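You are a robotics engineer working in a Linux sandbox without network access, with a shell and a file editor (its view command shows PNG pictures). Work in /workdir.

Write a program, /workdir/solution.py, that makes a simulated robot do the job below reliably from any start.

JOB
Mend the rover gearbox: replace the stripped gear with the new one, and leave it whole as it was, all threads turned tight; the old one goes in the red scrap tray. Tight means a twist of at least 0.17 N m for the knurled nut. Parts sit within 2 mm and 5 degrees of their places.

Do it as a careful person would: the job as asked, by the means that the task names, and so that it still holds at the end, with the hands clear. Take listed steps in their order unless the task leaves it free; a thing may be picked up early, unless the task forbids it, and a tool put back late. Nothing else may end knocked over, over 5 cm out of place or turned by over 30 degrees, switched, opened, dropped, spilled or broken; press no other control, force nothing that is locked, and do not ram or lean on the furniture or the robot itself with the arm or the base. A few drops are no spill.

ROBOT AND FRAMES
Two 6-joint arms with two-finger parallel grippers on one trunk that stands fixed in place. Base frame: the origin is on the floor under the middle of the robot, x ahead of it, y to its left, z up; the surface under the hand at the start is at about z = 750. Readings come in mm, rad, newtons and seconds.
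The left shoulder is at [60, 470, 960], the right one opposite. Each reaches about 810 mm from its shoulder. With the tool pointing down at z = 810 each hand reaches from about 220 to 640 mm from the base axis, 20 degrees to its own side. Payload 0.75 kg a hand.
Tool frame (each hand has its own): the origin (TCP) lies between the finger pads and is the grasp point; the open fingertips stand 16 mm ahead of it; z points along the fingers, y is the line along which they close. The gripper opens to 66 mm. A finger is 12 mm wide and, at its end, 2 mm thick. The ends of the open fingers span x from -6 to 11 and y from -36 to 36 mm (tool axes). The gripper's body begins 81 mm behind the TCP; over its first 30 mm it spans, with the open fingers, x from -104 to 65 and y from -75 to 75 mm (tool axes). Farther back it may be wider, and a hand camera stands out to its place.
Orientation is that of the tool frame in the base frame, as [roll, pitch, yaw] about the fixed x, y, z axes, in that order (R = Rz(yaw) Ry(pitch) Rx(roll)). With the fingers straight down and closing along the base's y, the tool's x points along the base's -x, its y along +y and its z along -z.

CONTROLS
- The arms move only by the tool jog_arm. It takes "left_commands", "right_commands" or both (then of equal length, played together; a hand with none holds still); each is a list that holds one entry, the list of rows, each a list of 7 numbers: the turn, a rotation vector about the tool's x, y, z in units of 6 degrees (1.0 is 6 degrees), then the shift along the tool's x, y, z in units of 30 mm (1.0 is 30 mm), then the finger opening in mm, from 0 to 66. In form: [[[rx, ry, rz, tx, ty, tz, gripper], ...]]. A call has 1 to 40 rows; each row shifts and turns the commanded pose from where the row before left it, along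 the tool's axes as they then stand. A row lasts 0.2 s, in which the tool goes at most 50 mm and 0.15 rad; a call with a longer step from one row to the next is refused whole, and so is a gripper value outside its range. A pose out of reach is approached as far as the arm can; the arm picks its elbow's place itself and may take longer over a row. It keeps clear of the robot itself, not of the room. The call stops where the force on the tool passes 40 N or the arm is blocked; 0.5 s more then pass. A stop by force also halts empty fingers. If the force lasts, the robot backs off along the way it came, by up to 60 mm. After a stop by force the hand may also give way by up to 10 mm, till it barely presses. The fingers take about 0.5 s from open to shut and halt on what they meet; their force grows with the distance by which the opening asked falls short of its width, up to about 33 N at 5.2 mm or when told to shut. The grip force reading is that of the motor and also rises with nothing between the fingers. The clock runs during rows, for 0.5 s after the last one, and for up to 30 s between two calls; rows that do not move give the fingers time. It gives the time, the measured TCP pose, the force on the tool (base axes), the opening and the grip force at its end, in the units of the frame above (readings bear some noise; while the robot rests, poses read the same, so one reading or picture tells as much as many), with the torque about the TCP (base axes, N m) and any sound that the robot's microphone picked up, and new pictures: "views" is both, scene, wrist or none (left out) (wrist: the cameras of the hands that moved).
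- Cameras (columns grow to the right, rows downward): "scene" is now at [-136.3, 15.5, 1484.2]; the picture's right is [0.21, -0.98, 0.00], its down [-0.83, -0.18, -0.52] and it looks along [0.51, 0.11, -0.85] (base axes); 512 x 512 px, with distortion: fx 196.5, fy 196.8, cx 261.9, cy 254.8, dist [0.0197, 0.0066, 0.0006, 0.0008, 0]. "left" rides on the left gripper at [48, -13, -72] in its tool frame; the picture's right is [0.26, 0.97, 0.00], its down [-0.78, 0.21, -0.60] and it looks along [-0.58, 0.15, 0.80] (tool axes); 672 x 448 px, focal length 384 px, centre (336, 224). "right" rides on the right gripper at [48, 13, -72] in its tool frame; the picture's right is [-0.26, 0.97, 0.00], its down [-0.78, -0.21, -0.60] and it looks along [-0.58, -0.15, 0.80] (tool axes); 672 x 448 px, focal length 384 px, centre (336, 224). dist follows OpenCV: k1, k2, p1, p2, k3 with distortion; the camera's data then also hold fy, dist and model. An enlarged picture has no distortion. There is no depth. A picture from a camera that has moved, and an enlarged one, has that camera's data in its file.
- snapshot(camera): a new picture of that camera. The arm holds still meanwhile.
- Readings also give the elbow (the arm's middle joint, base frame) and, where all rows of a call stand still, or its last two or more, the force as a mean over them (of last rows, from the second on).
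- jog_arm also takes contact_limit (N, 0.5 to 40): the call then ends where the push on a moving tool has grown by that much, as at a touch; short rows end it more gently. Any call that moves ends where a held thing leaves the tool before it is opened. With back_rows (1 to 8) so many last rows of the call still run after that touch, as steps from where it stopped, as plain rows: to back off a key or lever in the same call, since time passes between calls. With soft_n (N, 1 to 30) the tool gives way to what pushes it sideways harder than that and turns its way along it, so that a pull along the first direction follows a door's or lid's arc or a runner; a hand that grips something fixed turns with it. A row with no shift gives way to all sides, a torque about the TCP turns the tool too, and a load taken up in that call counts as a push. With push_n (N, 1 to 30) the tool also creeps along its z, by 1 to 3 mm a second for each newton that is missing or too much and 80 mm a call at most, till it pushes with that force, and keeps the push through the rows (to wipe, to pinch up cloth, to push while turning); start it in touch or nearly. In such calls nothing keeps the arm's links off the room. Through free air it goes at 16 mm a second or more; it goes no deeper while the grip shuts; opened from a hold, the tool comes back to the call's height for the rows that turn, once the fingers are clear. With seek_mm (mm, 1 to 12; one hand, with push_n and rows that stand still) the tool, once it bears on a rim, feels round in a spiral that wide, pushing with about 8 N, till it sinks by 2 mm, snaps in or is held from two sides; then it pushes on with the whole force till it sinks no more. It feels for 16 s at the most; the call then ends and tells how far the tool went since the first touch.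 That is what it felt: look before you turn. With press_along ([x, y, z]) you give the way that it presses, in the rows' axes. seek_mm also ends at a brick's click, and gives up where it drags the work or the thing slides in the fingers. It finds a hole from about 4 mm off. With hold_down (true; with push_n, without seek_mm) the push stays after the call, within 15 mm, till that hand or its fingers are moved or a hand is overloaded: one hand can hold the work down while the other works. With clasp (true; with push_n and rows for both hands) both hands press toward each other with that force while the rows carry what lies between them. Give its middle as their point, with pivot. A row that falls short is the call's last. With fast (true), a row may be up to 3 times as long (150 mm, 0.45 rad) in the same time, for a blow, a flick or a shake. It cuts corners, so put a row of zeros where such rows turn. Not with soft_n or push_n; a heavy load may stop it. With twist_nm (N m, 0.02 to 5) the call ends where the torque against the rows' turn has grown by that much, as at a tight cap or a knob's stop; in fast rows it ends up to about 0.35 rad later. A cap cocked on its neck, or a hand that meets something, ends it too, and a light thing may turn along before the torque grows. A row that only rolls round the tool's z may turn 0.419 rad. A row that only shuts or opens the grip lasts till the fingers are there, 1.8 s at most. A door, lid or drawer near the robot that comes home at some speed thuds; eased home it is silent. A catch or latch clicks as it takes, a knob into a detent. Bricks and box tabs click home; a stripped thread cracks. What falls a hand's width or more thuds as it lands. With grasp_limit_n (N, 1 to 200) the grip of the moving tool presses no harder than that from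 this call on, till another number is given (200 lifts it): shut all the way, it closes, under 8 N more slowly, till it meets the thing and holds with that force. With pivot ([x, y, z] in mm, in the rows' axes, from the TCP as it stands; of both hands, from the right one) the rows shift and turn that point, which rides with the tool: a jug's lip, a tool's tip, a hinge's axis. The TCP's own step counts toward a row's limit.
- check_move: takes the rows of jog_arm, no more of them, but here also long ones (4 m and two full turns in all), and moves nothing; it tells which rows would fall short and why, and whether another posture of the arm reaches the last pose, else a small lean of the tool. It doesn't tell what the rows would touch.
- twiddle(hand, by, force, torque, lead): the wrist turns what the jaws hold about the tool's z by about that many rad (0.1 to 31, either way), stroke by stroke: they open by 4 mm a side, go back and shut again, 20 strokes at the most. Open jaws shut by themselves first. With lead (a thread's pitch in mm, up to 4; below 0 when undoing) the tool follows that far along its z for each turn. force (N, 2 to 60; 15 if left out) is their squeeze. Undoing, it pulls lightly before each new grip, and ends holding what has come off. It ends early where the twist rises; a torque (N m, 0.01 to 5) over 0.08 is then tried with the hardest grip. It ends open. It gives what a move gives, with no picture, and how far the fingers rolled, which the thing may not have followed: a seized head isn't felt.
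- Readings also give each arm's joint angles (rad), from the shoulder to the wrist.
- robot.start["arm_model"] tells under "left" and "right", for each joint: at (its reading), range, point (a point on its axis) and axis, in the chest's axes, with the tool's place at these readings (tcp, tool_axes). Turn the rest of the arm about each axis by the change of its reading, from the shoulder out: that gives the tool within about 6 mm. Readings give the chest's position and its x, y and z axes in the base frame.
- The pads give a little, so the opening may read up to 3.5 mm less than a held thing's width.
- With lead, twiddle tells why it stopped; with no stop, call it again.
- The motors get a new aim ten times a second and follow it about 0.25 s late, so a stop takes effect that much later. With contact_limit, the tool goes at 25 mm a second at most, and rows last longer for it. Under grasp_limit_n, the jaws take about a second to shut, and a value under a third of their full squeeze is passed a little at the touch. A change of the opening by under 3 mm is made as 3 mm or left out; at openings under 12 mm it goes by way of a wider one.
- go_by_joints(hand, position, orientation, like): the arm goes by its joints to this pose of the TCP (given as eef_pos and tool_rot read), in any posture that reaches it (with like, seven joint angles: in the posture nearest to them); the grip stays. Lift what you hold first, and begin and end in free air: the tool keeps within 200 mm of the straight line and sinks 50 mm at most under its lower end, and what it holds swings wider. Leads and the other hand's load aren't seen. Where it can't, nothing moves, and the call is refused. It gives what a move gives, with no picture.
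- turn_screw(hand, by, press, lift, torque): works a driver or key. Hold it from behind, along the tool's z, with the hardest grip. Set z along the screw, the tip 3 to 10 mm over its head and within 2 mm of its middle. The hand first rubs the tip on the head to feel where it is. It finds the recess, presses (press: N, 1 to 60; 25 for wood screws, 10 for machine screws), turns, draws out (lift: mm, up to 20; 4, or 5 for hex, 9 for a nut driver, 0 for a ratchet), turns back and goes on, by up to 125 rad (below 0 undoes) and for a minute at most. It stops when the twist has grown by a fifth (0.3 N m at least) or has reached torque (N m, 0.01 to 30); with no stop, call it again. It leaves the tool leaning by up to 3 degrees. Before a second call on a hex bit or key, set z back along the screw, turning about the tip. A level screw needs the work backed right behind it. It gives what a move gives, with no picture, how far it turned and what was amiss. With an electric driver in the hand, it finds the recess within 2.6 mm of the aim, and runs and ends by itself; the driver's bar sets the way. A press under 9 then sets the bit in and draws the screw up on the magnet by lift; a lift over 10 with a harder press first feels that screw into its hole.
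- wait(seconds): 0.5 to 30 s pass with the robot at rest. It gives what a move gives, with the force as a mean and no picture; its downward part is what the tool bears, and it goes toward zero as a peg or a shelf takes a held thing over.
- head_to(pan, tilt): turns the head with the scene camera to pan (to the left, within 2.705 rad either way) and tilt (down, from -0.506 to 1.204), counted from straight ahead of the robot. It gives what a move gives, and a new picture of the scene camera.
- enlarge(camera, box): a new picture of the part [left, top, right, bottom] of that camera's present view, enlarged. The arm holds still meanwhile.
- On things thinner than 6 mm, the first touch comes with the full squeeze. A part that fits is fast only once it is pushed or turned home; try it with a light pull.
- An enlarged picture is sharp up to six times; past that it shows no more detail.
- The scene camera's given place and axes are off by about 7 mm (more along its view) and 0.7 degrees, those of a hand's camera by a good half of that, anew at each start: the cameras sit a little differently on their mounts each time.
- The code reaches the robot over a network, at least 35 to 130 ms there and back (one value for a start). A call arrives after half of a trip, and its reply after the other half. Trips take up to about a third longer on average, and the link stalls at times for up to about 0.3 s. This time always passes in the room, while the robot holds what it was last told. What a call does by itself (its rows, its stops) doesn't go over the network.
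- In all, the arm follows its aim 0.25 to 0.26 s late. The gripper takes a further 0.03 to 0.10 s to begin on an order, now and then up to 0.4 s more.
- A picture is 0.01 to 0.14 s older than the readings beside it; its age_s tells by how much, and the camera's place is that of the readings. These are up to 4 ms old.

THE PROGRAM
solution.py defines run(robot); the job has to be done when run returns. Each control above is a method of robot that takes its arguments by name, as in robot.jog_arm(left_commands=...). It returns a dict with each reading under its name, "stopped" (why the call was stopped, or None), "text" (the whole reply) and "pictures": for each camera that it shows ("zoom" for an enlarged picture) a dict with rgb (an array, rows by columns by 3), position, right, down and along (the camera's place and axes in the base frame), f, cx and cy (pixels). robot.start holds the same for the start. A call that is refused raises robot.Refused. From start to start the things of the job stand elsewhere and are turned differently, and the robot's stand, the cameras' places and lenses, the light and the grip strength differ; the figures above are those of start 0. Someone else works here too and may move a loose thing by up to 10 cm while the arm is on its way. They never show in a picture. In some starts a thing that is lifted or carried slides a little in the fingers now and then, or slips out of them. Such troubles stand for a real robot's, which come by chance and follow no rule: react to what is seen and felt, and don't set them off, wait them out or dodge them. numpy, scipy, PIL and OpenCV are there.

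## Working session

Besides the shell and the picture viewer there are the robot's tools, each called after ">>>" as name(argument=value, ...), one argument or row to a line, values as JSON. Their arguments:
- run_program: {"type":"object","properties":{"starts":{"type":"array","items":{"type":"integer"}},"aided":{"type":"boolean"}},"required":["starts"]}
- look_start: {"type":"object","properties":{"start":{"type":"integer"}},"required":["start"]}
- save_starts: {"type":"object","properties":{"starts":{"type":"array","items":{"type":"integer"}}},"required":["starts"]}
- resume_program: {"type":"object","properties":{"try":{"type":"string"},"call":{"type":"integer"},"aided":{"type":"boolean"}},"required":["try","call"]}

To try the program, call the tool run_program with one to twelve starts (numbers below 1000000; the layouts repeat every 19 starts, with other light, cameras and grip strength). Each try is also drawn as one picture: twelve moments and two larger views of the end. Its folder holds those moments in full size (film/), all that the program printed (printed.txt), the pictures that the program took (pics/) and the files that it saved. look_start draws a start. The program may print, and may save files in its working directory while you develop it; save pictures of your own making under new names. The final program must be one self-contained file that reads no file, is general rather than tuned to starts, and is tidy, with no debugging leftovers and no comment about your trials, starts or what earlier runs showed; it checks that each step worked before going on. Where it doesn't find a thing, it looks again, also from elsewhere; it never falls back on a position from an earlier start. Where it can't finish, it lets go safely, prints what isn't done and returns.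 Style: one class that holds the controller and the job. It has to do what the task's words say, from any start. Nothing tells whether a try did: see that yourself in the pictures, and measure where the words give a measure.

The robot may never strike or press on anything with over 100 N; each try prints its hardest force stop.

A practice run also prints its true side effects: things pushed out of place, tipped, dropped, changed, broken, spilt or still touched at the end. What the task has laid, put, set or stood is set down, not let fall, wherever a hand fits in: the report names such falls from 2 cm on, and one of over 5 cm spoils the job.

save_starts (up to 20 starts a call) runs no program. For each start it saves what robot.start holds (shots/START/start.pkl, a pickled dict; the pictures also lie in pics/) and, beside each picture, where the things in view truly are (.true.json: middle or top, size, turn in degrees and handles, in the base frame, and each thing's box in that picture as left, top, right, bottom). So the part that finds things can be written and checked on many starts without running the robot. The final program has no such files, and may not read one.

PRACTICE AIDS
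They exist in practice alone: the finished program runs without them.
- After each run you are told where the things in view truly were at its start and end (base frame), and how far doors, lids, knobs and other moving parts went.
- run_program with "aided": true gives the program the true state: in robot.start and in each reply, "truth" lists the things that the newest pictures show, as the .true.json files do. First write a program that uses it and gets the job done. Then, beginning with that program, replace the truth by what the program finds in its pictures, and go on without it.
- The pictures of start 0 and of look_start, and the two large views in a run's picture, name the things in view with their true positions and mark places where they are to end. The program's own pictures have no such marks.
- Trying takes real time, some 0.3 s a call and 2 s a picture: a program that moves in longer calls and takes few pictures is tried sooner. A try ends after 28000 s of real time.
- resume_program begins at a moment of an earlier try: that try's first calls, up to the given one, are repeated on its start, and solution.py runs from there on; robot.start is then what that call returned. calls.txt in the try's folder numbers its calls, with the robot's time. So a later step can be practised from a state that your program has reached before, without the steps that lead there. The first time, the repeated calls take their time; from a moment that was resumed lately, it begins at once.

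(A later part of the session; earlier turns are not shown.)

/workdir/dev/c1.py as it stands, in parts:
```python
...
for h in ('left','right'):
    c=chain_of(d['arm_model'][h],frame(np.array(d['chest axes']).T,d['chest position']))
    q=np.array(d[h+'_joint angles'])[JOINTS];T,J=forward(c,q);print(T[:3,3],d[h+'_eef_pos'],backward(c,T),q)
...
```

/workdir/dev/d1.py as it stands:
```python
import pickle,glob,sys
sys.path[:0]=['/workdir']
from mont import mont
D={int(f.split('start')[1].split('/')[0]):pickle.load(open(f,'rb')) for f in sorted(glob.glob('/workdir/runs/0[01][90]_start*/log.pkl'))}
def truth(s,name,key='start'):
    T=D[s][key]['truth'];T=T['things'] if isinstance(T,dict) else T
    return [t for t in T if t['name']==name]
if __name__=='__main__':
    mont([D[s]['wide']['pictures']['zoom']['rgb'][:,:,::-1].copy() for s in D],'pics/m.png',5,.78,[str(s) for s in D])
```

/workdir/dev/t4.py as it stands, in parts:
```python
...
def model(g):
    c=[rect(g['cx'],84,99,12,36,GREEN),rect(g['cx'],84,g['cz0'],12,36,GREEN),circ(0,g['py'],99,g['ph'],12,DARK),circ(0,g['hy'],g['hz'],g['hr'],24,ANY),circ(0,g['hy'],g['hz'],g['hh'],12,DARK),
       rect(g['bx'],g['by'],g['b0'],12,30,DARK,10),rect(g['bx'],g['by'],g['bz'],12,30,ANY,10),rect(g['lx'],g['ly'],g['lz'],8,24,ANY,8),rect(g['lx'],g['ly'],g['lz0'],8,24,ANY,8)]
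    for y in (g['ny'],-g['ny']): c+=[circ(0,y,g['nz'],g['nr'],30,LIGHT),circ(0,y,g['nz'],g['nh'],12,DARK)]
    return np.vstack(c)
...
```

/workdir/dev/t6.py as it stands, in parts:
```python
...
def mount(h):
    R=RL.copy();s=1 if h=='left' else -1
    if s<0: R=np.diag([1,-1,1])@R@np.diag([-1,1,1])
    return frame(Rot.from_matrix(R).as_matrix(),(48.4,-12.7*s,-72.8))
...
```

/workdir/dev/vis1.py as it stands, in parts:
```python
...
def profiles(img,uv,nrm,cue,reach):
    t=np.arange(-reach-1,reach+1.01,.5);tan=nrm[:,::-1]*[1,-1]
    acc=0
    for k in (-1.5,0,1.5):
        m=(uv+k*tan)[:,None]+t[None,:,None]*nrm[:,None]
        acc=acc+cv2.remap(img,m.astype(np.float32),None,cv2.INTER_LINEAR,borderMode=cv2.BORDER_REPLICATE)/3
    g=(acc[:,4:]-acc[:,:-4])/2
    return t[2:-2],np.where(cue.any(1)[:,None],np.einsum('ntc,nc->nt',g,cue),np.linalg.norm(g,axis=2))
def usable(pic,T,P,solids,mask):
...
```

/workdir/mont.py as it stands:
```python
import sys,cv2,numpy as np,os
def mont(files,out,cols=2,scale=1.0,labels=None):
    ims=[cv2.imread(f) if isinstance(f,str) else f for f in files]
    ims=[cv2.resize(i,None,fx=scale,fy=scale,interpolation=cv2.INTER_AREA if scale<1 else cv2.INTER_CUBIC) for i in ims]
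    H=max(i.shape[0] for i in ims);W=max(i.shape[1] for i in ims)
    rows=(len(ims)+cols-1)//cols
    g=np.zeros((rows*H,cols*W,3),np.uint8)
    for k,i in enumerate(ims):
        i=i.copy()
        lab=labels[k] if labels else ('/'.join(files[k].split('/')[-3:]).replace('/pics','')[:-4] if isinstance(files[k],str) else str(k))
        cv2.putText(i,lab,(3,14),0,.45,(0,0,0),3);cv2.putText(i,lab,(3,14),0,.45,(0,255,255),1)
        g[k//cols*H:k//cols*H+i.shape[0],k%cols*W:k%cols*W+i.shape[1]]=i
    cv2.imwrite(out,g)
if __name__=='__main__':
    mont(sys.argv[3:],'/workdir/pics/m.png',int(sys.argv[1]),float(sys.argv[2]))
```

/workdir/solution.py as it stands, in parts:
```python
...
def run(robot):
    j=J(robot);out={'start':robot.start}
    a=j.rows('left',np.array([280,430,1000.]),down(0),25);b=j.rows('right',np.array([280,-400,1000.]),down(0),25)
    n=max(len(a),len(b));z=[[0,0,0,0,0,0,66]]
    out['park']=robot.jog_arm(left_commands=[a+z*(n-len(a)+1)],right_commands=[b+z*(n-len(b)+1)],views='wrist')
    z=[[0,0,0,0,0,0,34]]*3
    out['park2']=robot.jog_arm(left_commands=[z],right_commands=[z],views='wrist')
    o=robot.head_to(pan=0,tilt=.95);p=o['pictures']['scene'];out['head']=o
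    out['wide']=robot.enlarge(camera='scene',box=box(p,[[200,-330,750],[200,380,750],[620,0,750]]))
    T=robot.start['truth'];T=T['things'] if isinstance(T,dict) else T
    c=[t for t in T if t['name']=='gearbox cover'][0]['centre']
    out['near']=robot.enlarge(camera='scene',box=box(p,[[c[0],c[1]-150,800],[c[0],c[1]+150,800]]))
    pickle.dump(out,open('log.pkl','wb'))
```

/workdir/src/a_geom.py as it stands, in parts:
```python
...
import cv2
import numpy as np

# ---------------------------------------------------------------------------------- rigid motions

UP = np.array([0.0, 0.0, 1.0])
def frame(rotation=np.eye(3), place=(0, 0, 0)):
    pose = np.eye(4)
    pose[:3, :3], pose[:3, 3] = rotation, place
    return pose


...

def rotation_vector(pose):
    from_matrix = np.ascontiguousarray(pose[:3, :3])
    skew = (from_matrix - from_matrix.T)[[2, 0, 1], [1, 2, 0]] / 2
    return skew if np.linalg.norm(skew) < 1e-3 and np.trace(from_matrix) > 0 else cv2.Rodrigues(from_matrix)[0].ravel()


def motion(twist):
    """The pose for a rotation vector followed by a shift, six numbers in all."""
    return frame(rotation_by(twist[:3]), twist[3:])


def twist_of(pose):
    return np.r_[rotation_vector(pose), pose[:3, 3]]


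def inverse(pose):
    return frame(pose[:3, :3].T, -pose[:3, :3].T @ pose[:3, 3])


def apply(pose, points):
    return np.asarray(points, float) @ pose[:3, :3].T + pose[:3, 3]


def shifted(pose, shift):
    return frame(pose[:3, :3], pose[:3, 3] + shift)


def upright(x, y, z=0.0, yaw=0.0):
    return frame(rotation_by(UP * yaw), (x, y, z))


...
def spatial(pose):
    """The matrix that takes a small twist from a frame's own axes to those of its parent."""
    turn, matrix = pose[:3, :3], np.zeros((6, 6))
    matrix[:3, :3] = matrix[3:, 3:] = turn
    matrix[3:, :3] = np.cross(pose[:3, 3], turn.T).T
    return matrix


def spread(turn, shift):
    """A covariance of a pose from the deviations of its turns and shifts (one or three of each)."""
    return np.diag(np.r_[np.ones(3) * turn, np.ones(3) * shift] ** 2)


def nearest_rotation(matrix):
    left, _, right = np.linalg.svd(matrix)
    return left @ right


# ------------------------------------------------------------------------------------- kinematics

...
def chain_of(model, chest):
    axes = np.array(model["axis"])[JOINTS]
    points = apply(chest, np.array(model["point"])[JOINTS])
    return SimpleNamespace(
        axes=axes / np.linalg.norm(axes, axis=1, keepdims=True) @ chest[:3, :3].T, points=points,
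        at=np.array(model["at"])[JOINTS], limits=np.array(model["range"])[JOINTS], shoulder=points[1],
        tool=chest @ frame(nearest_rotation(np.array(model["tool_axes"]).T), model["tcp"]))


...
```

View /workdir/pics/m.png

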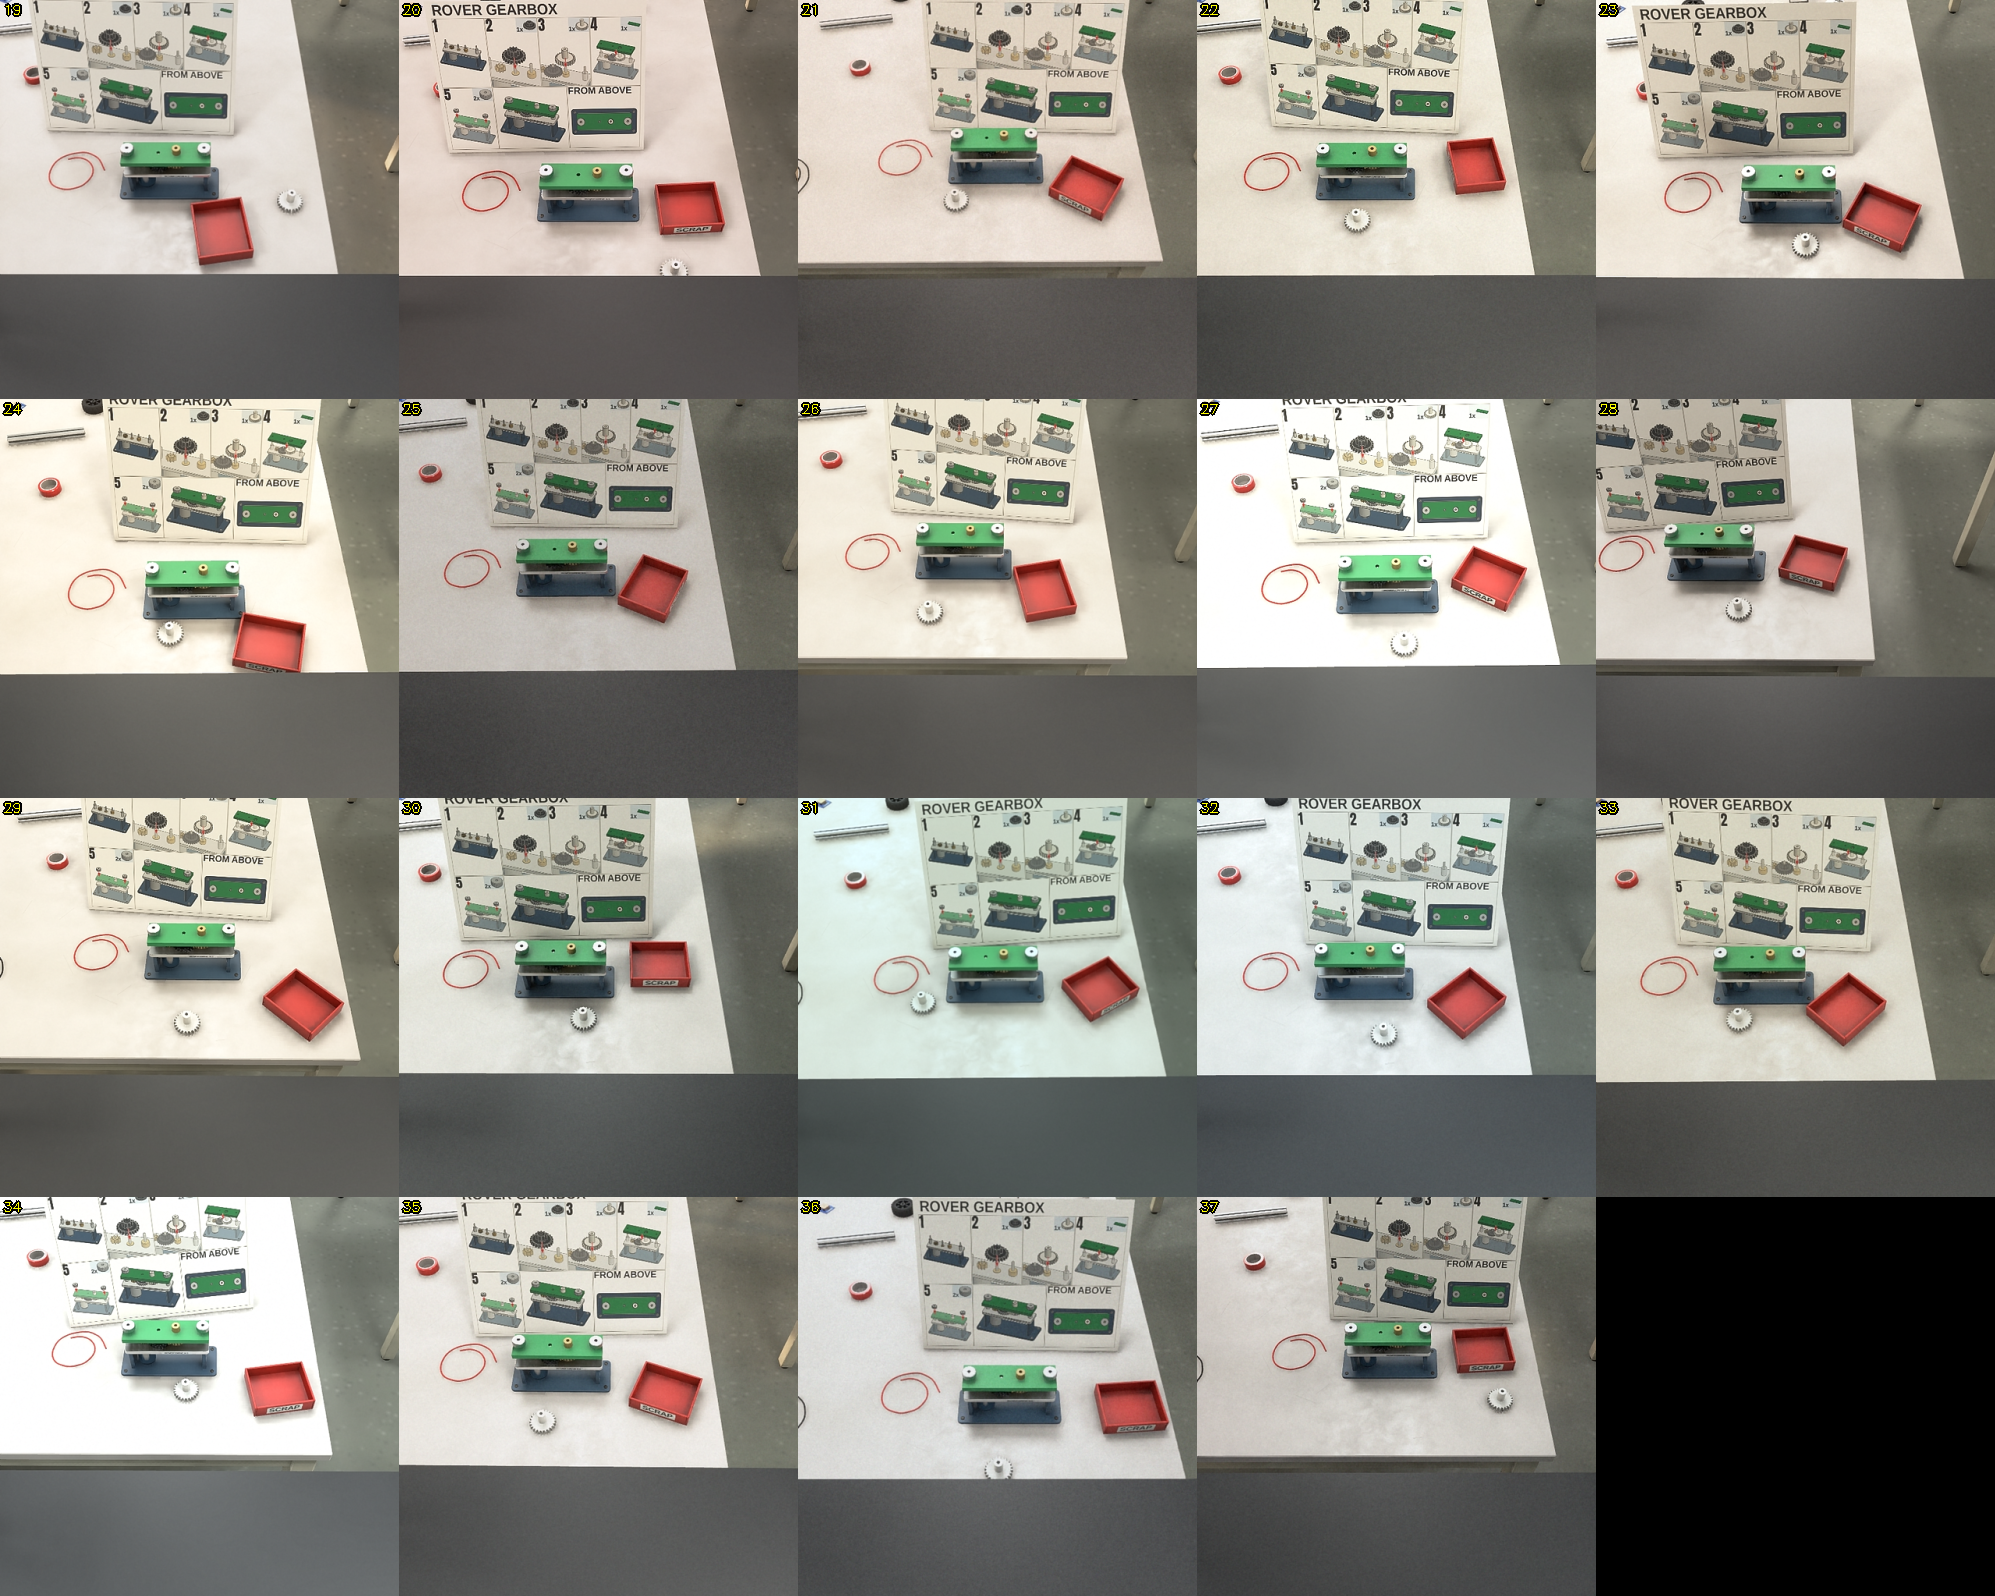

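```bash
cd /workdir && python3 - <<'EOF'
s=open('src/a_geom.py').read()
s=s.replace("import numpy as np\n","import numpy as np\nfrom scipy.spatial import ConvexHull\nfrom scipy.spatial.transform import Rotation\n",1)
a=s.index("def rotation_vector");b=s.index("def motion")
s=s[:a]+'''def rotation_vector(pose):
    return Rotation.from_matrix(pose[:3, :3]).as_rotvec()


'''+s[b:]
a=s.index("def nearest_rotation");b=s.index("# ------------------------------------------------------------------------------------- kinematics")
s=s[:a]+'''def from_axes(axes, place):
    """The pose with these x, y and z axes, which may be rounded."""
    return frame(Rotation.from_matrix(np.array(axes, float).T).as_matrix(), place)


'''+s[b:]
s=s.replace('frame(nearest_rotation(np.array(model["tool_axes"]).T), model["tcp"])','from_axes(model["tool_axes"], model["tcp"])')
open('src/a_geom.py','w').write(s)
EOF
cat > src/b_shapes.py <<'EOF'
# ----------------------------------------------------------------------------------------- shapes
# An edge point is a row of nine numbers: its place, its tangent, and the change of colour expected
# from the left of the tangent (the inside of an outline that runs anticlockwise) to its right.
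# A solid is convex, and is given by the rows (normal, offset) of its faces.

ANY, DARK, LIGHT = (0, 0, 0), (0.58, 0.58, 0.58), (-0.58, -0.58, -0.58)
GREEN, RED = (0.5, -0.8, 0.3), (-0.5, 0.6, 0.6)


def line(start, end, count, cue=ANY):
    start, way = np.array(start, float), np.subtract(end, start)
    along = (np.arange(count)[:, None] + 0.5) / count
    return np.c_[start + way * along, np.tile(np.r_[way / np.linalg.norm(way), cue], (count, 1))]


def circle(y, z, radius, count, cue=ANY, x=0.0):
    angle = (np.arange(count) + 0.5) * 2 * np.pi / count
    cos, sin = np.cos(angle), np.sin(angle)
    return np.c_[x + radius * cos, y + radius * sin, z + 0 * cos, -sin, cos, np.tile(np.r_[0, cue], (count, 1))]


def rectangle(half_x, half_y, z, pitch, cue=ANY, corner=0.0):
    x, y = half_x - corner, half_y - corner
    sides = [((half_x, -y), (half_x, y)), ((x, half_y), (-x, half_y)),
             ((-half_x, y), (-half_x, -y)), ((-x, -half_y), (x, -half_y))]
    return np.vstack([line((*a, z), (*b, z), int(np.hypot(*np.subtract(a, b)) / pitch), cue) for a, b in sides])


def hull(points):
    return np.unique(ConvexHull(points).equations.round(6), axis=0)


def corners(low, high):
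    return np.array([(x, y, z) for x in (low[0], high[0]) for y in (low[1], high[1]) for z in (low[2], high[2])], float)


def block(half_x, half_y, bottom, top):
    return hull(corners((-half_x, -half_y, bottom), (half_x, half_y, top)))


def post(y, radius, bottom, top):
    return hull(np.vstack([circle(y, z, radius, 16)[:, :3] for z in (bottom, top)]))


def moved_edges(pose, edges):
    return np.c_[apply(pose, edges[:, :3]), edges[:, 3:6] @ pose[:3, :3].T, edges[:, 6:]]


def moved_solids(pose, solids, grown=0.0):
    return [solid @ inverse(pose) - (0, 0, 0, grown) for solid in solids]


def hidden(points, eye, solids):
    """Which of the points a solid hides from the eye."""
    result = np.zeros(len(points), bool)
    for solid in solids:
        outside = points @ solid[:, :3].T + solid[:, 3] + 0.4
        rate = (eye - points) @ solid[:, :3].T + 1e-9
        crossing = -outside / rate
        enters = np.where(rate < 0, crossing, 0).max(1)
        result |= np.where(rate > 0, crossing, 1).min(1) > np.maximum(enters, 0)
    return result


def distance_to(points, solids):
    """A lower bound on each point's distance from the solids."""
    return np.min([(points @ solid[:, :3].T + solid[:, 3]).max(1) for solid in solids], axis=0)


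def shape(edges, solids, **more):
    return SimpleNamespace(edges=np.vstack(edges), solids=solids, **more)


def joined(placed):
    """One shape from pairs of a pose and a shape."""
    return shape([moved_edges(pose, part.edges) for pose, part in placed],
                 [solid for pose, part in placed for solid in moved_solids(pose, part.solids)])


STUD_Y, AXLE_Y, IDLER_Y = 72.0, -20.0, 15.0
GEAR_Z, COVER_Z, NUT_Z = 77.0, 89.2, 99.2

HOUSING = shape(
    [rectangle(40.05, 100.15, 1.0, 6, DARK, 10), rectangle(28.1, 84.1, 65.2, 6, ANY, 8), rectangle(28.1, 84.1, 59, 6, ANY, 8)],
    [block(40, 100, 0, 5), block(28, 84, 59, 65.2)])
COVER = shape(
    [rectangle(26, 84, 10, 4.5, GREEN), rectangle(26, 84, 0.2, 4.5, GREEN), circle(IDLER_Y, 10, 3.3, 12, DARK)],
    [block(26, 84, 0, 10)], height=10.0, width=52.0)
NUT = shape([circle(0, 14, 11.58, 30, LIGHT), circle(0, 14, 3.05, 12, DARK)], [post(0, 12.5, 0, 13.5)], height=14.0, width=25.0)
OLD_GEAR = shape([circle(0, 35, 8, 24), circle(0, 35, 2.95, 12, DARK)], [post(0, 8, 0, 35), post(0, 23, 0, 10)], height=35.0, width=16.0)


def finger_edges(gap):
    """The outline of both fingers as the hand's camera sees it, in the tool frame."""
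    edges = []
    for side in (-1, 1):
        far, tip, pad, back, near = (np.array([x, side * (gap / 2 + y), z]) for x, y, z in (
            (-18.13, 4.7, -30), (-1.33, 0, 15.7), (8.34, 0, 16), (8.34, 2.06, 16), (14.67, 15.4, -15)))
        for start, end, count in ((far, tip, 22), (tip, pad, 12), (back, near, 22)):
            edges.append(line(*(start, end)[::-side], count, DARK)[1:-1])
    return np.vstack(edges)


def finger_corners(gap):
    """The corners of each finger and of its carrier, in the tool frame."""
    finger = np.vstack([corners((-1.4, 0, 16), (8.4, 2.1, 16)), corners((-29, 0, -60), (24, 35, -60))])
    carrier = corners((-29, 0, -81), (30, 38, -36))
    return [(piece + (0, gap / 2, 0)) * (1, side, 1) for side in (-1, 1) for piece in (finger, carrier)]


def camera_mount(side):
    axes = [(0.256 * side, 0.9667, 0), (-0.7756, 0.2055 * side, -0.5968), (-0.577, 0.1527 * side, 0.8023)]
    return from_axes(axes, (48.4, -12.7 * side, -72.8))


EOF
cat > src/c_vision.py <<'EOF'
# ----------------------------------------------------------------------------------------- vision


def view_of(picture, screens=()):
    """A picture made ready for measuring; screens are solids, in the camera's frame, that block the view."""
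    rgb = picture["rgb"].astype(np.float32)
    white = np.percentile(rgb[::4, ::4].reshape(-1, 3), 90, axis=0)
    return SimpleNamespace(
        rgb=picture["rgb"], colour=cv2.GaussianBlur(rgb / white, (0, 0), 0.7), screens=list(screens),
        tone=cv2.GaussianBlur(np.sqrt(rgb + 6) * 16, (0, 0), 0.7), f=picture["f"],
        centre=np.array([picture["cx"], picture["cy"]]) - 0.5, size=np.array(rgb.shape[1::-1]),
        camera=from_axes([picture["right"], picture["down"], picture["along"]], picture["position"]))


def project(view, points):
    return points[..., :2] / np.maximum(points[..., 2:], 1) * view.f + view.centre


def sample(image, pixels, border=cv2.BORDER_REPLICATE):
    return cv2.remap(image, pixels.astype(np.float32), None, cv2.INTER_LINEAR, borderMode=border)


def in_sight(view, pose, points, solids=()):
    """Which points of a shape with this pose in the camera's frame can be seen."""
    seen = apply(pose, points)
    pixels = project(view, seen)
    inside = (seen[:, 2] > 20) & (pixels > 4).all(1) & (pixels < view.size - 5).all(1)
    return inside & ~hidden(points, inverse(pose)[:3, 3], solids) & ~hidden(seen, np.zeros(3), view.screens)


def edge_pixels(view, pose, edges):
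    """Where the edge points show, and the outward normals there."""
    pixels = project(view, apply(pose, edges[:, :3]))
    way = project(view, apply(pose, edges[:, :3] + 0.1 * edges[:, 3:6])) - pixels
    return pixels, way[:, ::-1] * (-1, 1) / (np.linalg.norm(way, axis=1, keepdims=True) + 1e-12)


def edge_candidates(view, pixels, normals, cues, reach):
    """The offsets and strengths of the four best steps in colour along each normal."""
    steps = np.arange(-reach - 1, reach + 1.01, 0.5)
    across = pixels[:, None] + steps[:, None] * normals[:, None]
    profile = sum(sample(view.tone, across + k * normals[:, None, ::-1] * (1, -1)) for k in (-1.5, 0, 1.5)) / 3
    slope = (profile[:, 4:] - profile[:, :-4]) / 2
    slope = np.where(cues.any(1)[:, None], np.einsum("ntc,nc->nt", slope, cues), np.linalg.norm(slope, axis=2))
    before, at, after = slope[:, :-2], slope[:, 1:-1], slope[:, 2:]
    strength = np.where((at > before) & (at >= after) & (at > 2), at, 0)
    offset = steps[3:-3] + 0.25 * (before - after) / np.minimum(before - 2 * at + after, -1e-6)
    best = np.argsort(-strength, 1)[:, :4]
    strength = np.take_along_axis(strength, best, 1)
    return np.take_along_axis(offset, best, 1) * (strength > 0), strength


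def fit_edges(view, part, start, expected, doubt, reaches=(8, 5, 3, 2)):
    """Refine a shape's pose in the camera's frame; doubt is the covariance of the expected pose."""
    pose, stiffness = start, np.linalg.inv(doubt)
    for reach in reaches:
        edges = part.edges[in_sight(view, pose, part.edges[:, :3], part.solids)]
        if len(edges) < 8:
            return SimpleNamespace(pose=expected, support=0.0, share=0.0, merit=-np.inf, information=0 * doubt)
        points, rows = edges[:, :3], np.arange(len(edges))
        pixels, normals = edge_pixels(view, pose, edges)
        offsets, strengths = edge_candidates(view, pixels, normals, edges[:, 6:], reach)
        for width in reach * np.array([0.6, 0.45, 0.3, 0.3]):
            seen = apply(pose, points)
            misses = offsets - ((project(view, seen) - pixels) * normals).sum(1)[:, None]
            weights = np.minimum(strengths / 10, 1) / (1 + (misses / width) ** 2) ** 2
            best = weights.argmax(1)
            misses, weights = misses[rows, best], weights[rows, best]
            pull = np.c_[normals, -(normals * seen[:, :2]).sum(1) / seen[:, 2]] * view.f / seen[:, 2:] @ pose[:3, :3]
            slopes = np.c_[np.cross(points, pull), pull]
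            information = slopes.T @ (slopes * weights[:, None])
            strayed = twist_of(inverse(expected) @ pose)
            pose = pose @ motion(np.linalg.solve(information + stiffness, slopes.T @ (weights * misses) - stiffness @ strayed))
    return SimpleNamespace(pose=pose, support=weights.sum(), share=weights.mean(), information=information,
                           merit=weights.sum() - strayed @ stiffness @ strayed / 2)


def scatter(doubt, count):
    return np.random.default_rng(count).multivariate_normal(np.zeros(6), doubt, count, method="eigh")


def best_fit(view, part, expected, doubt, starts=None, reaches=(8, 5, 3, 2)):
    """The best of several fits, begun at the given poses or else at poses round the expected one."""
    if starts is None:
        starts = [expected] + [expected @ motion(twist) for twist in scatter(doubt, 7)]
    return max((fit_edges(view, part, start, expected, doubt, reaches) for start in starts), key=lambda fit: fit.merit)


def search_region(view, image, probes, votes, expected, doubt, keep=5):
    """Poses at which the probes with a positive vote lie on the image's bright parts, and the others off them."""
    twists, lower = scatter(doubt, 3000) * 1.2, np.linalg.inv(doubt)
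    for blur, narrowing in ((6, 0.35), (4, 0.2), (2, 0.1), (1, 0.05), (1, 0)):
        turned = probes @ Rotation.from_rotvec(twists[:, :3]).as_matrix().transpose(0, 2, 1) + twists[:, None, 3:]
        values = sample(cv2.GaussianBlur(image, (0, 0), blur), project(view, apply(expected, turned)), cv2.BORDER_CONSTANT)
        scores = values @ votes / np.abs(votes).sum() - 0.001 * ((twists @ lower) * twists).sum(1)
        best = twists[np.argsort(-scores)[:40]]
        twists = np.vstack([best, np.repeat(best, 40, 0) + scatter(doubt, 1600) * narrowing])
    return [expected @ motion(twist) for twist in best[::40 // keep]]


def greenness(view):
    red, green, blue = view.colour.transpose(2, 0, 1)
    return np.clip(((green - np.maximum(red, blue)) / (green + 0.1) - 0.12) * 15, -1, 1)


def find_fingers(view, gap, mount, doubt):
    """Fit the fingers' outline, whose place in the picture tells how the camera sits on the hand."""
    edges, expected = finger_edges(gap), inverse(mount)
    pixels, normals = edge_pixels(view, expected, edges)
    rim = np.c_[normals * 1.2, 0 * normals[:, 0]] @ mount[:3, :3].T
    dark = np.clip((0.42 - view.colour.max(2)) * 12, -1, 1)
    probes, votes = np.vstack([edges[:, :3] - rim, edges[:, :3] + rim]), np.repeat([1.0, -1.0], len(edges))
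    starts = search_region(view, dark, probes, votes, expected, doubt)
    return best_fit(view, shape([edges], []), expected, doubt, starts)


def search_cover(view, place, others, expected, doubt):
    """Likely poses of a frame in which the cover lies at this place, among other solids."""
    top = np.array([(x, y, 10) for x in np.linspace(-23, 23, 5) for y in np.linspace(-81, 81, 19)], float)
    around = np.vstack([rectangle(26 + margin, 84 + margin, 10, 9)[:, :3] for margin in (4, 14)])
    eye, solids = inverse(expected)[:3, 3], moved_solids(place, COVER.solids)
    probes = apply(place, np.vstack([top, around]))
    beyond = probes + (probes - eye) * 0.5
    green = hidden(beyond, eye, solids) & ~hidden(probes, eye, others)
    return search_region(view, greenness(view) * ~screened(view), probes, np.where(green, 1.0, -1.0), expected, doubt)


def screened(view):
    """The pixels that the view's screens cover."""
    columns, rows = np.meshgrid(np.arange(4, view.size[0], 8), np.arange(4, view.size[1], 8))
    rays = np.c_[(np.c_[columns.ravel(), rows.ravel()] - view.centre) / view.f, np.ones(rows.size)] * 500
    covered = hidden(rays, np.zeros(3), view.screens).reshape(rows.shape).astype(np.uint8)
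    return cv2.resize(covered, tuple(view.size), interpolation=cv2.INTER_NEAREST) > 0


def plan_view(view, camera, image, height, middle, half, step):
    """The image as it would look from above if all in it lay at this height, and each cell's place."""
    ticks = np.arange(-half, half + step / 2, step)
    places = np.dstack([*np.meshgrid(middle[0] + ticks, middle[1] + ticks, indexing="ij"), np.full((len(ticks),) * 2, height)])
    return sample(image, project(view, apply(inverse(camera), places)), cv2.BORDER_CONSTANT), places


def patches(view, camera, image, height, middle, half, size):
    """Poses of the image's bright patches that have about this size (short side, long side), best first."""
    plan, places = plan_view(view, camera, image, height, middle, half, 2.0)
    solid = cv2.morphologyEx((plan > 0).astype(np.uint8), cv2.MORPH_OPEN, np.ones((4, 4)))
    found = []
    for outline in cv2.findContours(solid, cv2.RETR_EXTERNAL, cv2.CHAIN_APPROX_SIMPLE)[0]:
        (x, y), sides, angle = cv2.minAreaRect(places[outline[:, 0, 1], outline[:, 0, 0], :2].astype(np.float32))
        misfit = np.abs(np.log((np.sort(sides) + 1) / size)).sum()
        if misfit < 0.8:
            found.append((misfit, upright(x, y, 0, np.radians(angle) + (sides[0] > sides[1]) * np.pi / 2)))
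    return [pose for _, pose in sorted(found, key=lambda entry: entry[0])]


EOF
cat > dev/lib.py <<'EOF'
import sys,glob,pickle,time
sys.path[:0]=['/workdir','/workdir/dev']
for f in sorted(glob.glob('/workdir/src/[a-z]_*.py')): exec(compile(open(f).read(),f,'exec'))
from mont import mont
np.set_printoptions(suppress=True,linewidth=200)
def draw(view,pose,part,scale=1,im=None,col=(0,0,255)):
    if im is None: im=cv2.resize(view.rgb[:,:,::-1].copy(),None,fx=scale,fy=scale,interpolation=cv2.INTER_CUBIC)
    ok=in_sight(view,pose,part.edges[:,:3],part.solids)
    for u in project(view,apply(pose,part.edges[ok,:3])): cv2.circle(im,tuple((((u+.5)*scale-.5)*16).round().astype(int)),12,col,-1,cv2.LINE_AA,4)
    return im
EOF
cat > dev/c2.py <<'EOF'
from lib import *
from d1 import D,truth
ims=[];t=time.time()
for s in D:
  for h,side in (('left',1),('right',-1)):
    M=camera_mount(side);A=spatial(M);doubt=A@spread(.007,4.5)@A.T;r=[]
    for k in ('start','park','park2'):
        o=D[s][k];v=view_of(o['pictures'][h]);f=find_fingers(v,o[h+'_finger_gap'],M,doubt)
        r.append(np.r_[(apply(inverse(M)@inverse(inverse(f.pose)@inverse(M))@M,apply(inverse(M),[0,0,12]))-apply(inverse(M),[0,0,12])).round(1),round(f.share,2)])
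        if s in (19,27) and k!='start':
            v.screens=moved_solids(f.pose,[hull(c) for c in finger_corners(o[h+'_finger_gap'])],1)
            m=screened(v);v.screens=[];im=draw(v,f.pose,shape([finger_edges(o[h+'_finger_gap'])],[]));im[m,0]=150;ims.append(im)
    print(s,h[0],*r)
print(time.time()-t)
mont(ims,'pics/m.png',3,.8)
EOF
python3 dev/c2.py
```

```text
19 l [-0.5   1.8   7.3   0.89] [-0.5   1.8   7.3   0.94] [-0.6   1.8   7.7   0.93]
19 r [ 0.6  -0.7  -3.4   0.86] [ 0.6  -0.7  -3.3   0.82] [ 0.6  -0.8  -2.8   0.94]
20 l [-0.2   0.6   5.    0.82] [-0.2   0.6   5.    0.86] [-0.2   0.6   5.4   0.87]
20 r [ 1.3   1.5  -6.6   0.81] [ 1.3   1.5  -6.6   0.81] [ 1.3   1.4  -6.2   0.89]
21 l [-3.1   2.4  -6.4   0.68] [-3.2  2.4 -6.5  0.9] [-3.2   2.6  -7.2   0.89]
21 r [-1.8   6.2   9.6   0.78] [-1.7  6.2  9.6  0.9] [-0.8   7.1   4.4   0.58]
22 l [ 0.9  0.2 -3.7  0.8] [ 0.9  0.2 -3.7  0.8] [ 0.9  0.2 -3.8  0.9]
22 r [ 3.2  -3.8  -4.1   0.76] [ 3.2  -3.8  -4.1   0.79] [ 3.2 -3.7 -4.1  0.9]
23 l [-0.1  -1.7   0.6   0.89] [-0.2  -1.7   0.6   0.92] [-0.2  -1.7   0.7   0.95]
23 r [-2.2   1.    1.7   0.82] [-2.2   1.    1.7   0.85] [ -3.9    7.5  -17.4    0.36]
24 l [ 0.2  -0.7  -5.2   0.84] [ 0.2  -0.7  -5.2   0.88] [ 0.1 -0.7 -4.7  0.9]
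24 r [ 0.2  -2.3  -7.6   0.81] [ 0.2  -2.3  -7.5   0.81] [ 0.2  -2.4  -7.    0.88]
25 l [2.6 2.5 2.4 0.9] [2.6  2.5  2.5  0.88] [2.5  2.6  2.2  0.93]
25 r [-4.3  -1.3  -1.7   0.77] [-4.3  -1.3  -1.7   0.86] [-4.3  -1.2  -1.7   0.95]
26 l [ 0.4   5.3  -0.2   0.78] [ 0.4   5.3  -0.3   0.89] [0.4  5.3  0.1  0.89]
26 r [1.5  2.7  9.7  0.87] [1.5 2.6 9.7 0.9] [ 1.5   2.6  10.1   0.92]
27 l [ 2.   -1.5   3.6   0.89] [ 2.   -1.5   3.6   0.91] [ 2.   -1.6   3.8   0.95]
27 r [-2.2  -1.1  -0.8   0.82] [-2.2 -1.1 -0.8  0.8] [-2.2  -1.2  -0.3   0.89]
28 l [ 1.    3.3  -6.7   0.79] [ 1.    3.3  -6.7   0.82] [ 1.    3.3  -6.6   0.87]
28 r [-1.7   4.5  -3.    0.84] [-1.8   4.4  -2.9   0.83] [-0.6   5.4  -8.1   0.51]
29 l [ 2.2   2.3  -3.3   0.77] [ 2.2   2.4  -3.4   0.91] [ 2.2   2.3  -2.8   0.94]
29 r [ 1.1  -3.5   2.2   0.85] [ 1.1  -3.5   2.3   0.87] [ 1.1  -3.6   2.8   0.95]
30 l [-0.1   4.5  -0.3   0.87] [-0.2   4.5  -0.3   0.89] [-0.2   4.6  -0.2   0.94]
30 r [ 0.5   3.9  -6.7   0.83] [ 0.4   3.9  -6.7   0.78] [ 0.5   3.9  -6.5   0.95]
31 l [-5.1   1.9  -8.3   0.88] [-5.1   1.9  -8.3   0.89] [-5.1   2.   -8.4   0.89]
31 r [ 3.1  -2.3   6.8   0.74] [ 3.2 -2.3  6.8  0.9] [ 3.2  -2.4   7.    0.95]
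32 l [ 2.3  -3.    1.8   0.86] [ 2.3  -3.    1.8   0.91] [ 2.3  -3.    2.3   0.88]
32 r [ 0.3  -0.9  -1.7   0.82] [ 0.3  -0.9  -1.7   0.84] [ 0.3 -1.1 -1.   0.9]
33 l [-2.6   0.2   2.5   0.88] [-2.6   0.2   2.5   0.94] [-2.7   0.2   3.    0.91]
33 r [0.7  4.5  0.1  0.86] [0.6  4.5  0.1  0.88] [0.7  4.4  0.6  0.92]
34 l [ 0.6  -0.2  -0.7   0.89] [ 0.6  -0.2  -0.7   0.93] [ 0.5  -0.2  -0.6   0.94]
34 r [-0.6  -2.4  -3.6   0.71] [-0.7  -2.5  -3.6   0.79] [-0.7  -2.6  -3.1   0.86]
35 l [-2.1  -0.2  -1.2   0.88] [-2.1  -0.2  -1.2   0.91] [-2.2  -0.2  -0.8   0.87]
35 r [-2.7   1.4  -0.5   0.76] [-2.7   1.4  -0.4   0.91] [-2.6   1.4  -0.1   0.96]
36 l [-1.4  -0.4  -2.2   0.88] [-1.4  -0.5  -2.2   0.94] [-1.4  -0.3  -2.6   0.93]
36 r [-2.    6.2  -2.5   0.84] [-1.9   6.2  -2.6   0.82] [-2.    6.3  -2.8   0.87]
37 l [-1.7 -0.5  1.2  0.7] [-1.7  -0.4   1.1   0.92] [-1.7  -0.3   0.8   0.92]
37 r [ 0.4 -2.4  8.1  0.7] [ 0.3  -2.5   8.1   0.88] [ 0.3  -2.4   8.    0.95]
27.440786600112915
```

View /workdir/pics/m.png

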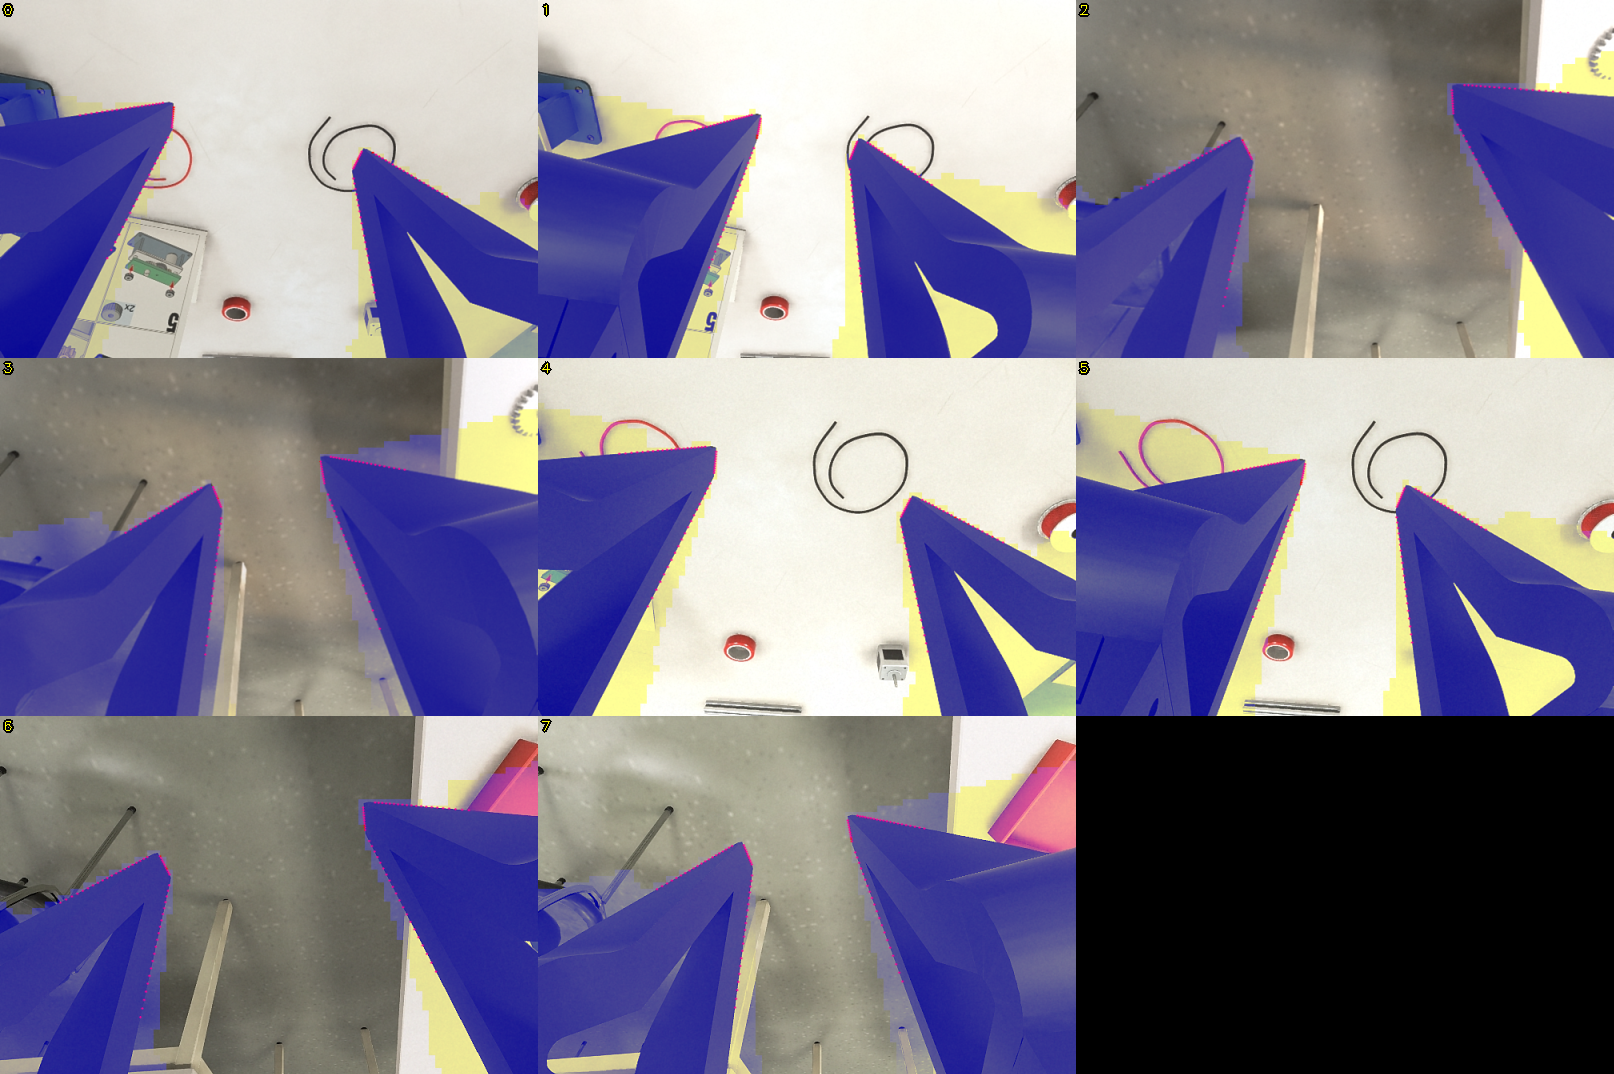

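```bash
cd /workdir && sed -i 's/carrier = corners((-29, 0, -81), (30, 38, -36))/carrier = corners((-29, 0, -81), (27, 38, -43))/' src/b_shapes.py && cat > dev/c3.py <<'EOF'
from lib import *
from d1 import D,truth
ims=[];t=time.time()
whole=joined([(np.eye(4),HOUSING),(upright(0,0,COVER_Z),COVER),(upright(0,STUD_Y,NUT_Z),NUT),(upright(0,-STUD_Y,NUT_Z),NUT),(upright(0,AXLE_Y,GEAR_Z),OLD_GEAR)])
for s in D:
    v=view_of(D[s]['wide']['pictures']['zoom']);n=view_of(D[s]['near']['pictures']['zoom'])
    c=patches(v,v.camera,greenness(v),750+97,(400,0),450,(56,168))
    fits=[]
    for half in (0,np.pi):
        e=inverse(n.camera)@shifted(c[0],UP*750)@upright(0,0,0,half);doubt=spread((.015,.015,.03),(8,8,10))
        st=search_cover(n,upright(0,0,COVER_Z),whole.solids[3:],e,doubt)
        fits.append(best_fit(n,whole,e,doubt,st))
    f=max(fits,key=lambda f:f.merit);G=n.camera@f.pose
    print(s,len(c),[round(f.support) for f in fits],round(f.share,2),(apply(G,[0,0,94])-truth(s,'gearbox cover')[0]['centre']).round(1),np.degrees(rotation_vector(G)).round(2))
    ims.append(draw(n,f.pose,whole)[100:400])
print(time.time()-t)
mont(ims[:6],'pics/m.png',3,1)
EOF
python3 dev/c3.py
```

```text
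19 2 [181, 205] 0.55 [ 5.1 -2.4 -1.1] [-0.32 -0.35 -0.07]
20 2 [187, 210] 0.59 [ 4.   4.4 -4.3] [-0.04 -0.24 -0.15]
21 2 [176, 202] 0.57 [  0.7  -7.9 -10.6] [-0.58 -0.19 -0.15]
22 3 [205, 230] 0.61 [ 2.8 -1.5 -0.5] [-0.04 -0.36  0.12]
23 2 [187, 207] 0.58 [-1.3 -4.8  0.2] [-0.45 -0.21 -0.56]
24 2 [174, 198] 0.56 [ 3.9 -4.7  0.3] [-0.39 -0.42  0.11]
25 3 [174, 204] 0.54 [3.6 0.9 6.1] [-0.2   0.1   0.11]
26 3 [184, 210] 0.56 [ 3.2  4.9 -0.8] [ 0.48 -0.61 -0.03]
27 3 [187, 208] 0.59 [13.4  3.   6.1] [-0.51 -0.59  0.29]
28 3 [159, 181] 0.48 [-3.8  2.   2.4] [0.42 0.43 0.07]
29 3 [183, 211] 0.59 [-1.2  0.3 -1.2] [ 0.07  0.05 -0.66]
30 2 [173, 194] 0.52 [1.1 3.  2.9] [-0.03 -0.32 -0.17]
31 2 [159, 184] 0.52 [  1.9  -8.8 -13.5] [-0.46 -0.13 -0.02]
32 2 [185, 208] 0.55 [ 2.5  1.1 -5.2] [-0.21 -0.3  -0.19]
33 2 [206, 178] 0.55 [-11.9  -1.1   0.6] [-0.15  0.3   0.26]
34 3 [176, 203] 0.54 [ 7.5  0.2 -4.4] [ 0.11 -0.54 -0.13]
35 3 [182, 205] 0.55 [12.  12.   4.7] [ 0.54 -0.64 -0.3 ]
36 2 [165, 191] 0.53 [-7.7 10.4 -1.4] [-0.02  0.26 -0.02]
37 2 [178, 206] 0.58 [ 6.3 -0.1 -7.9] [-0.36 -0.45 -0.06]
10.166964054107666
```

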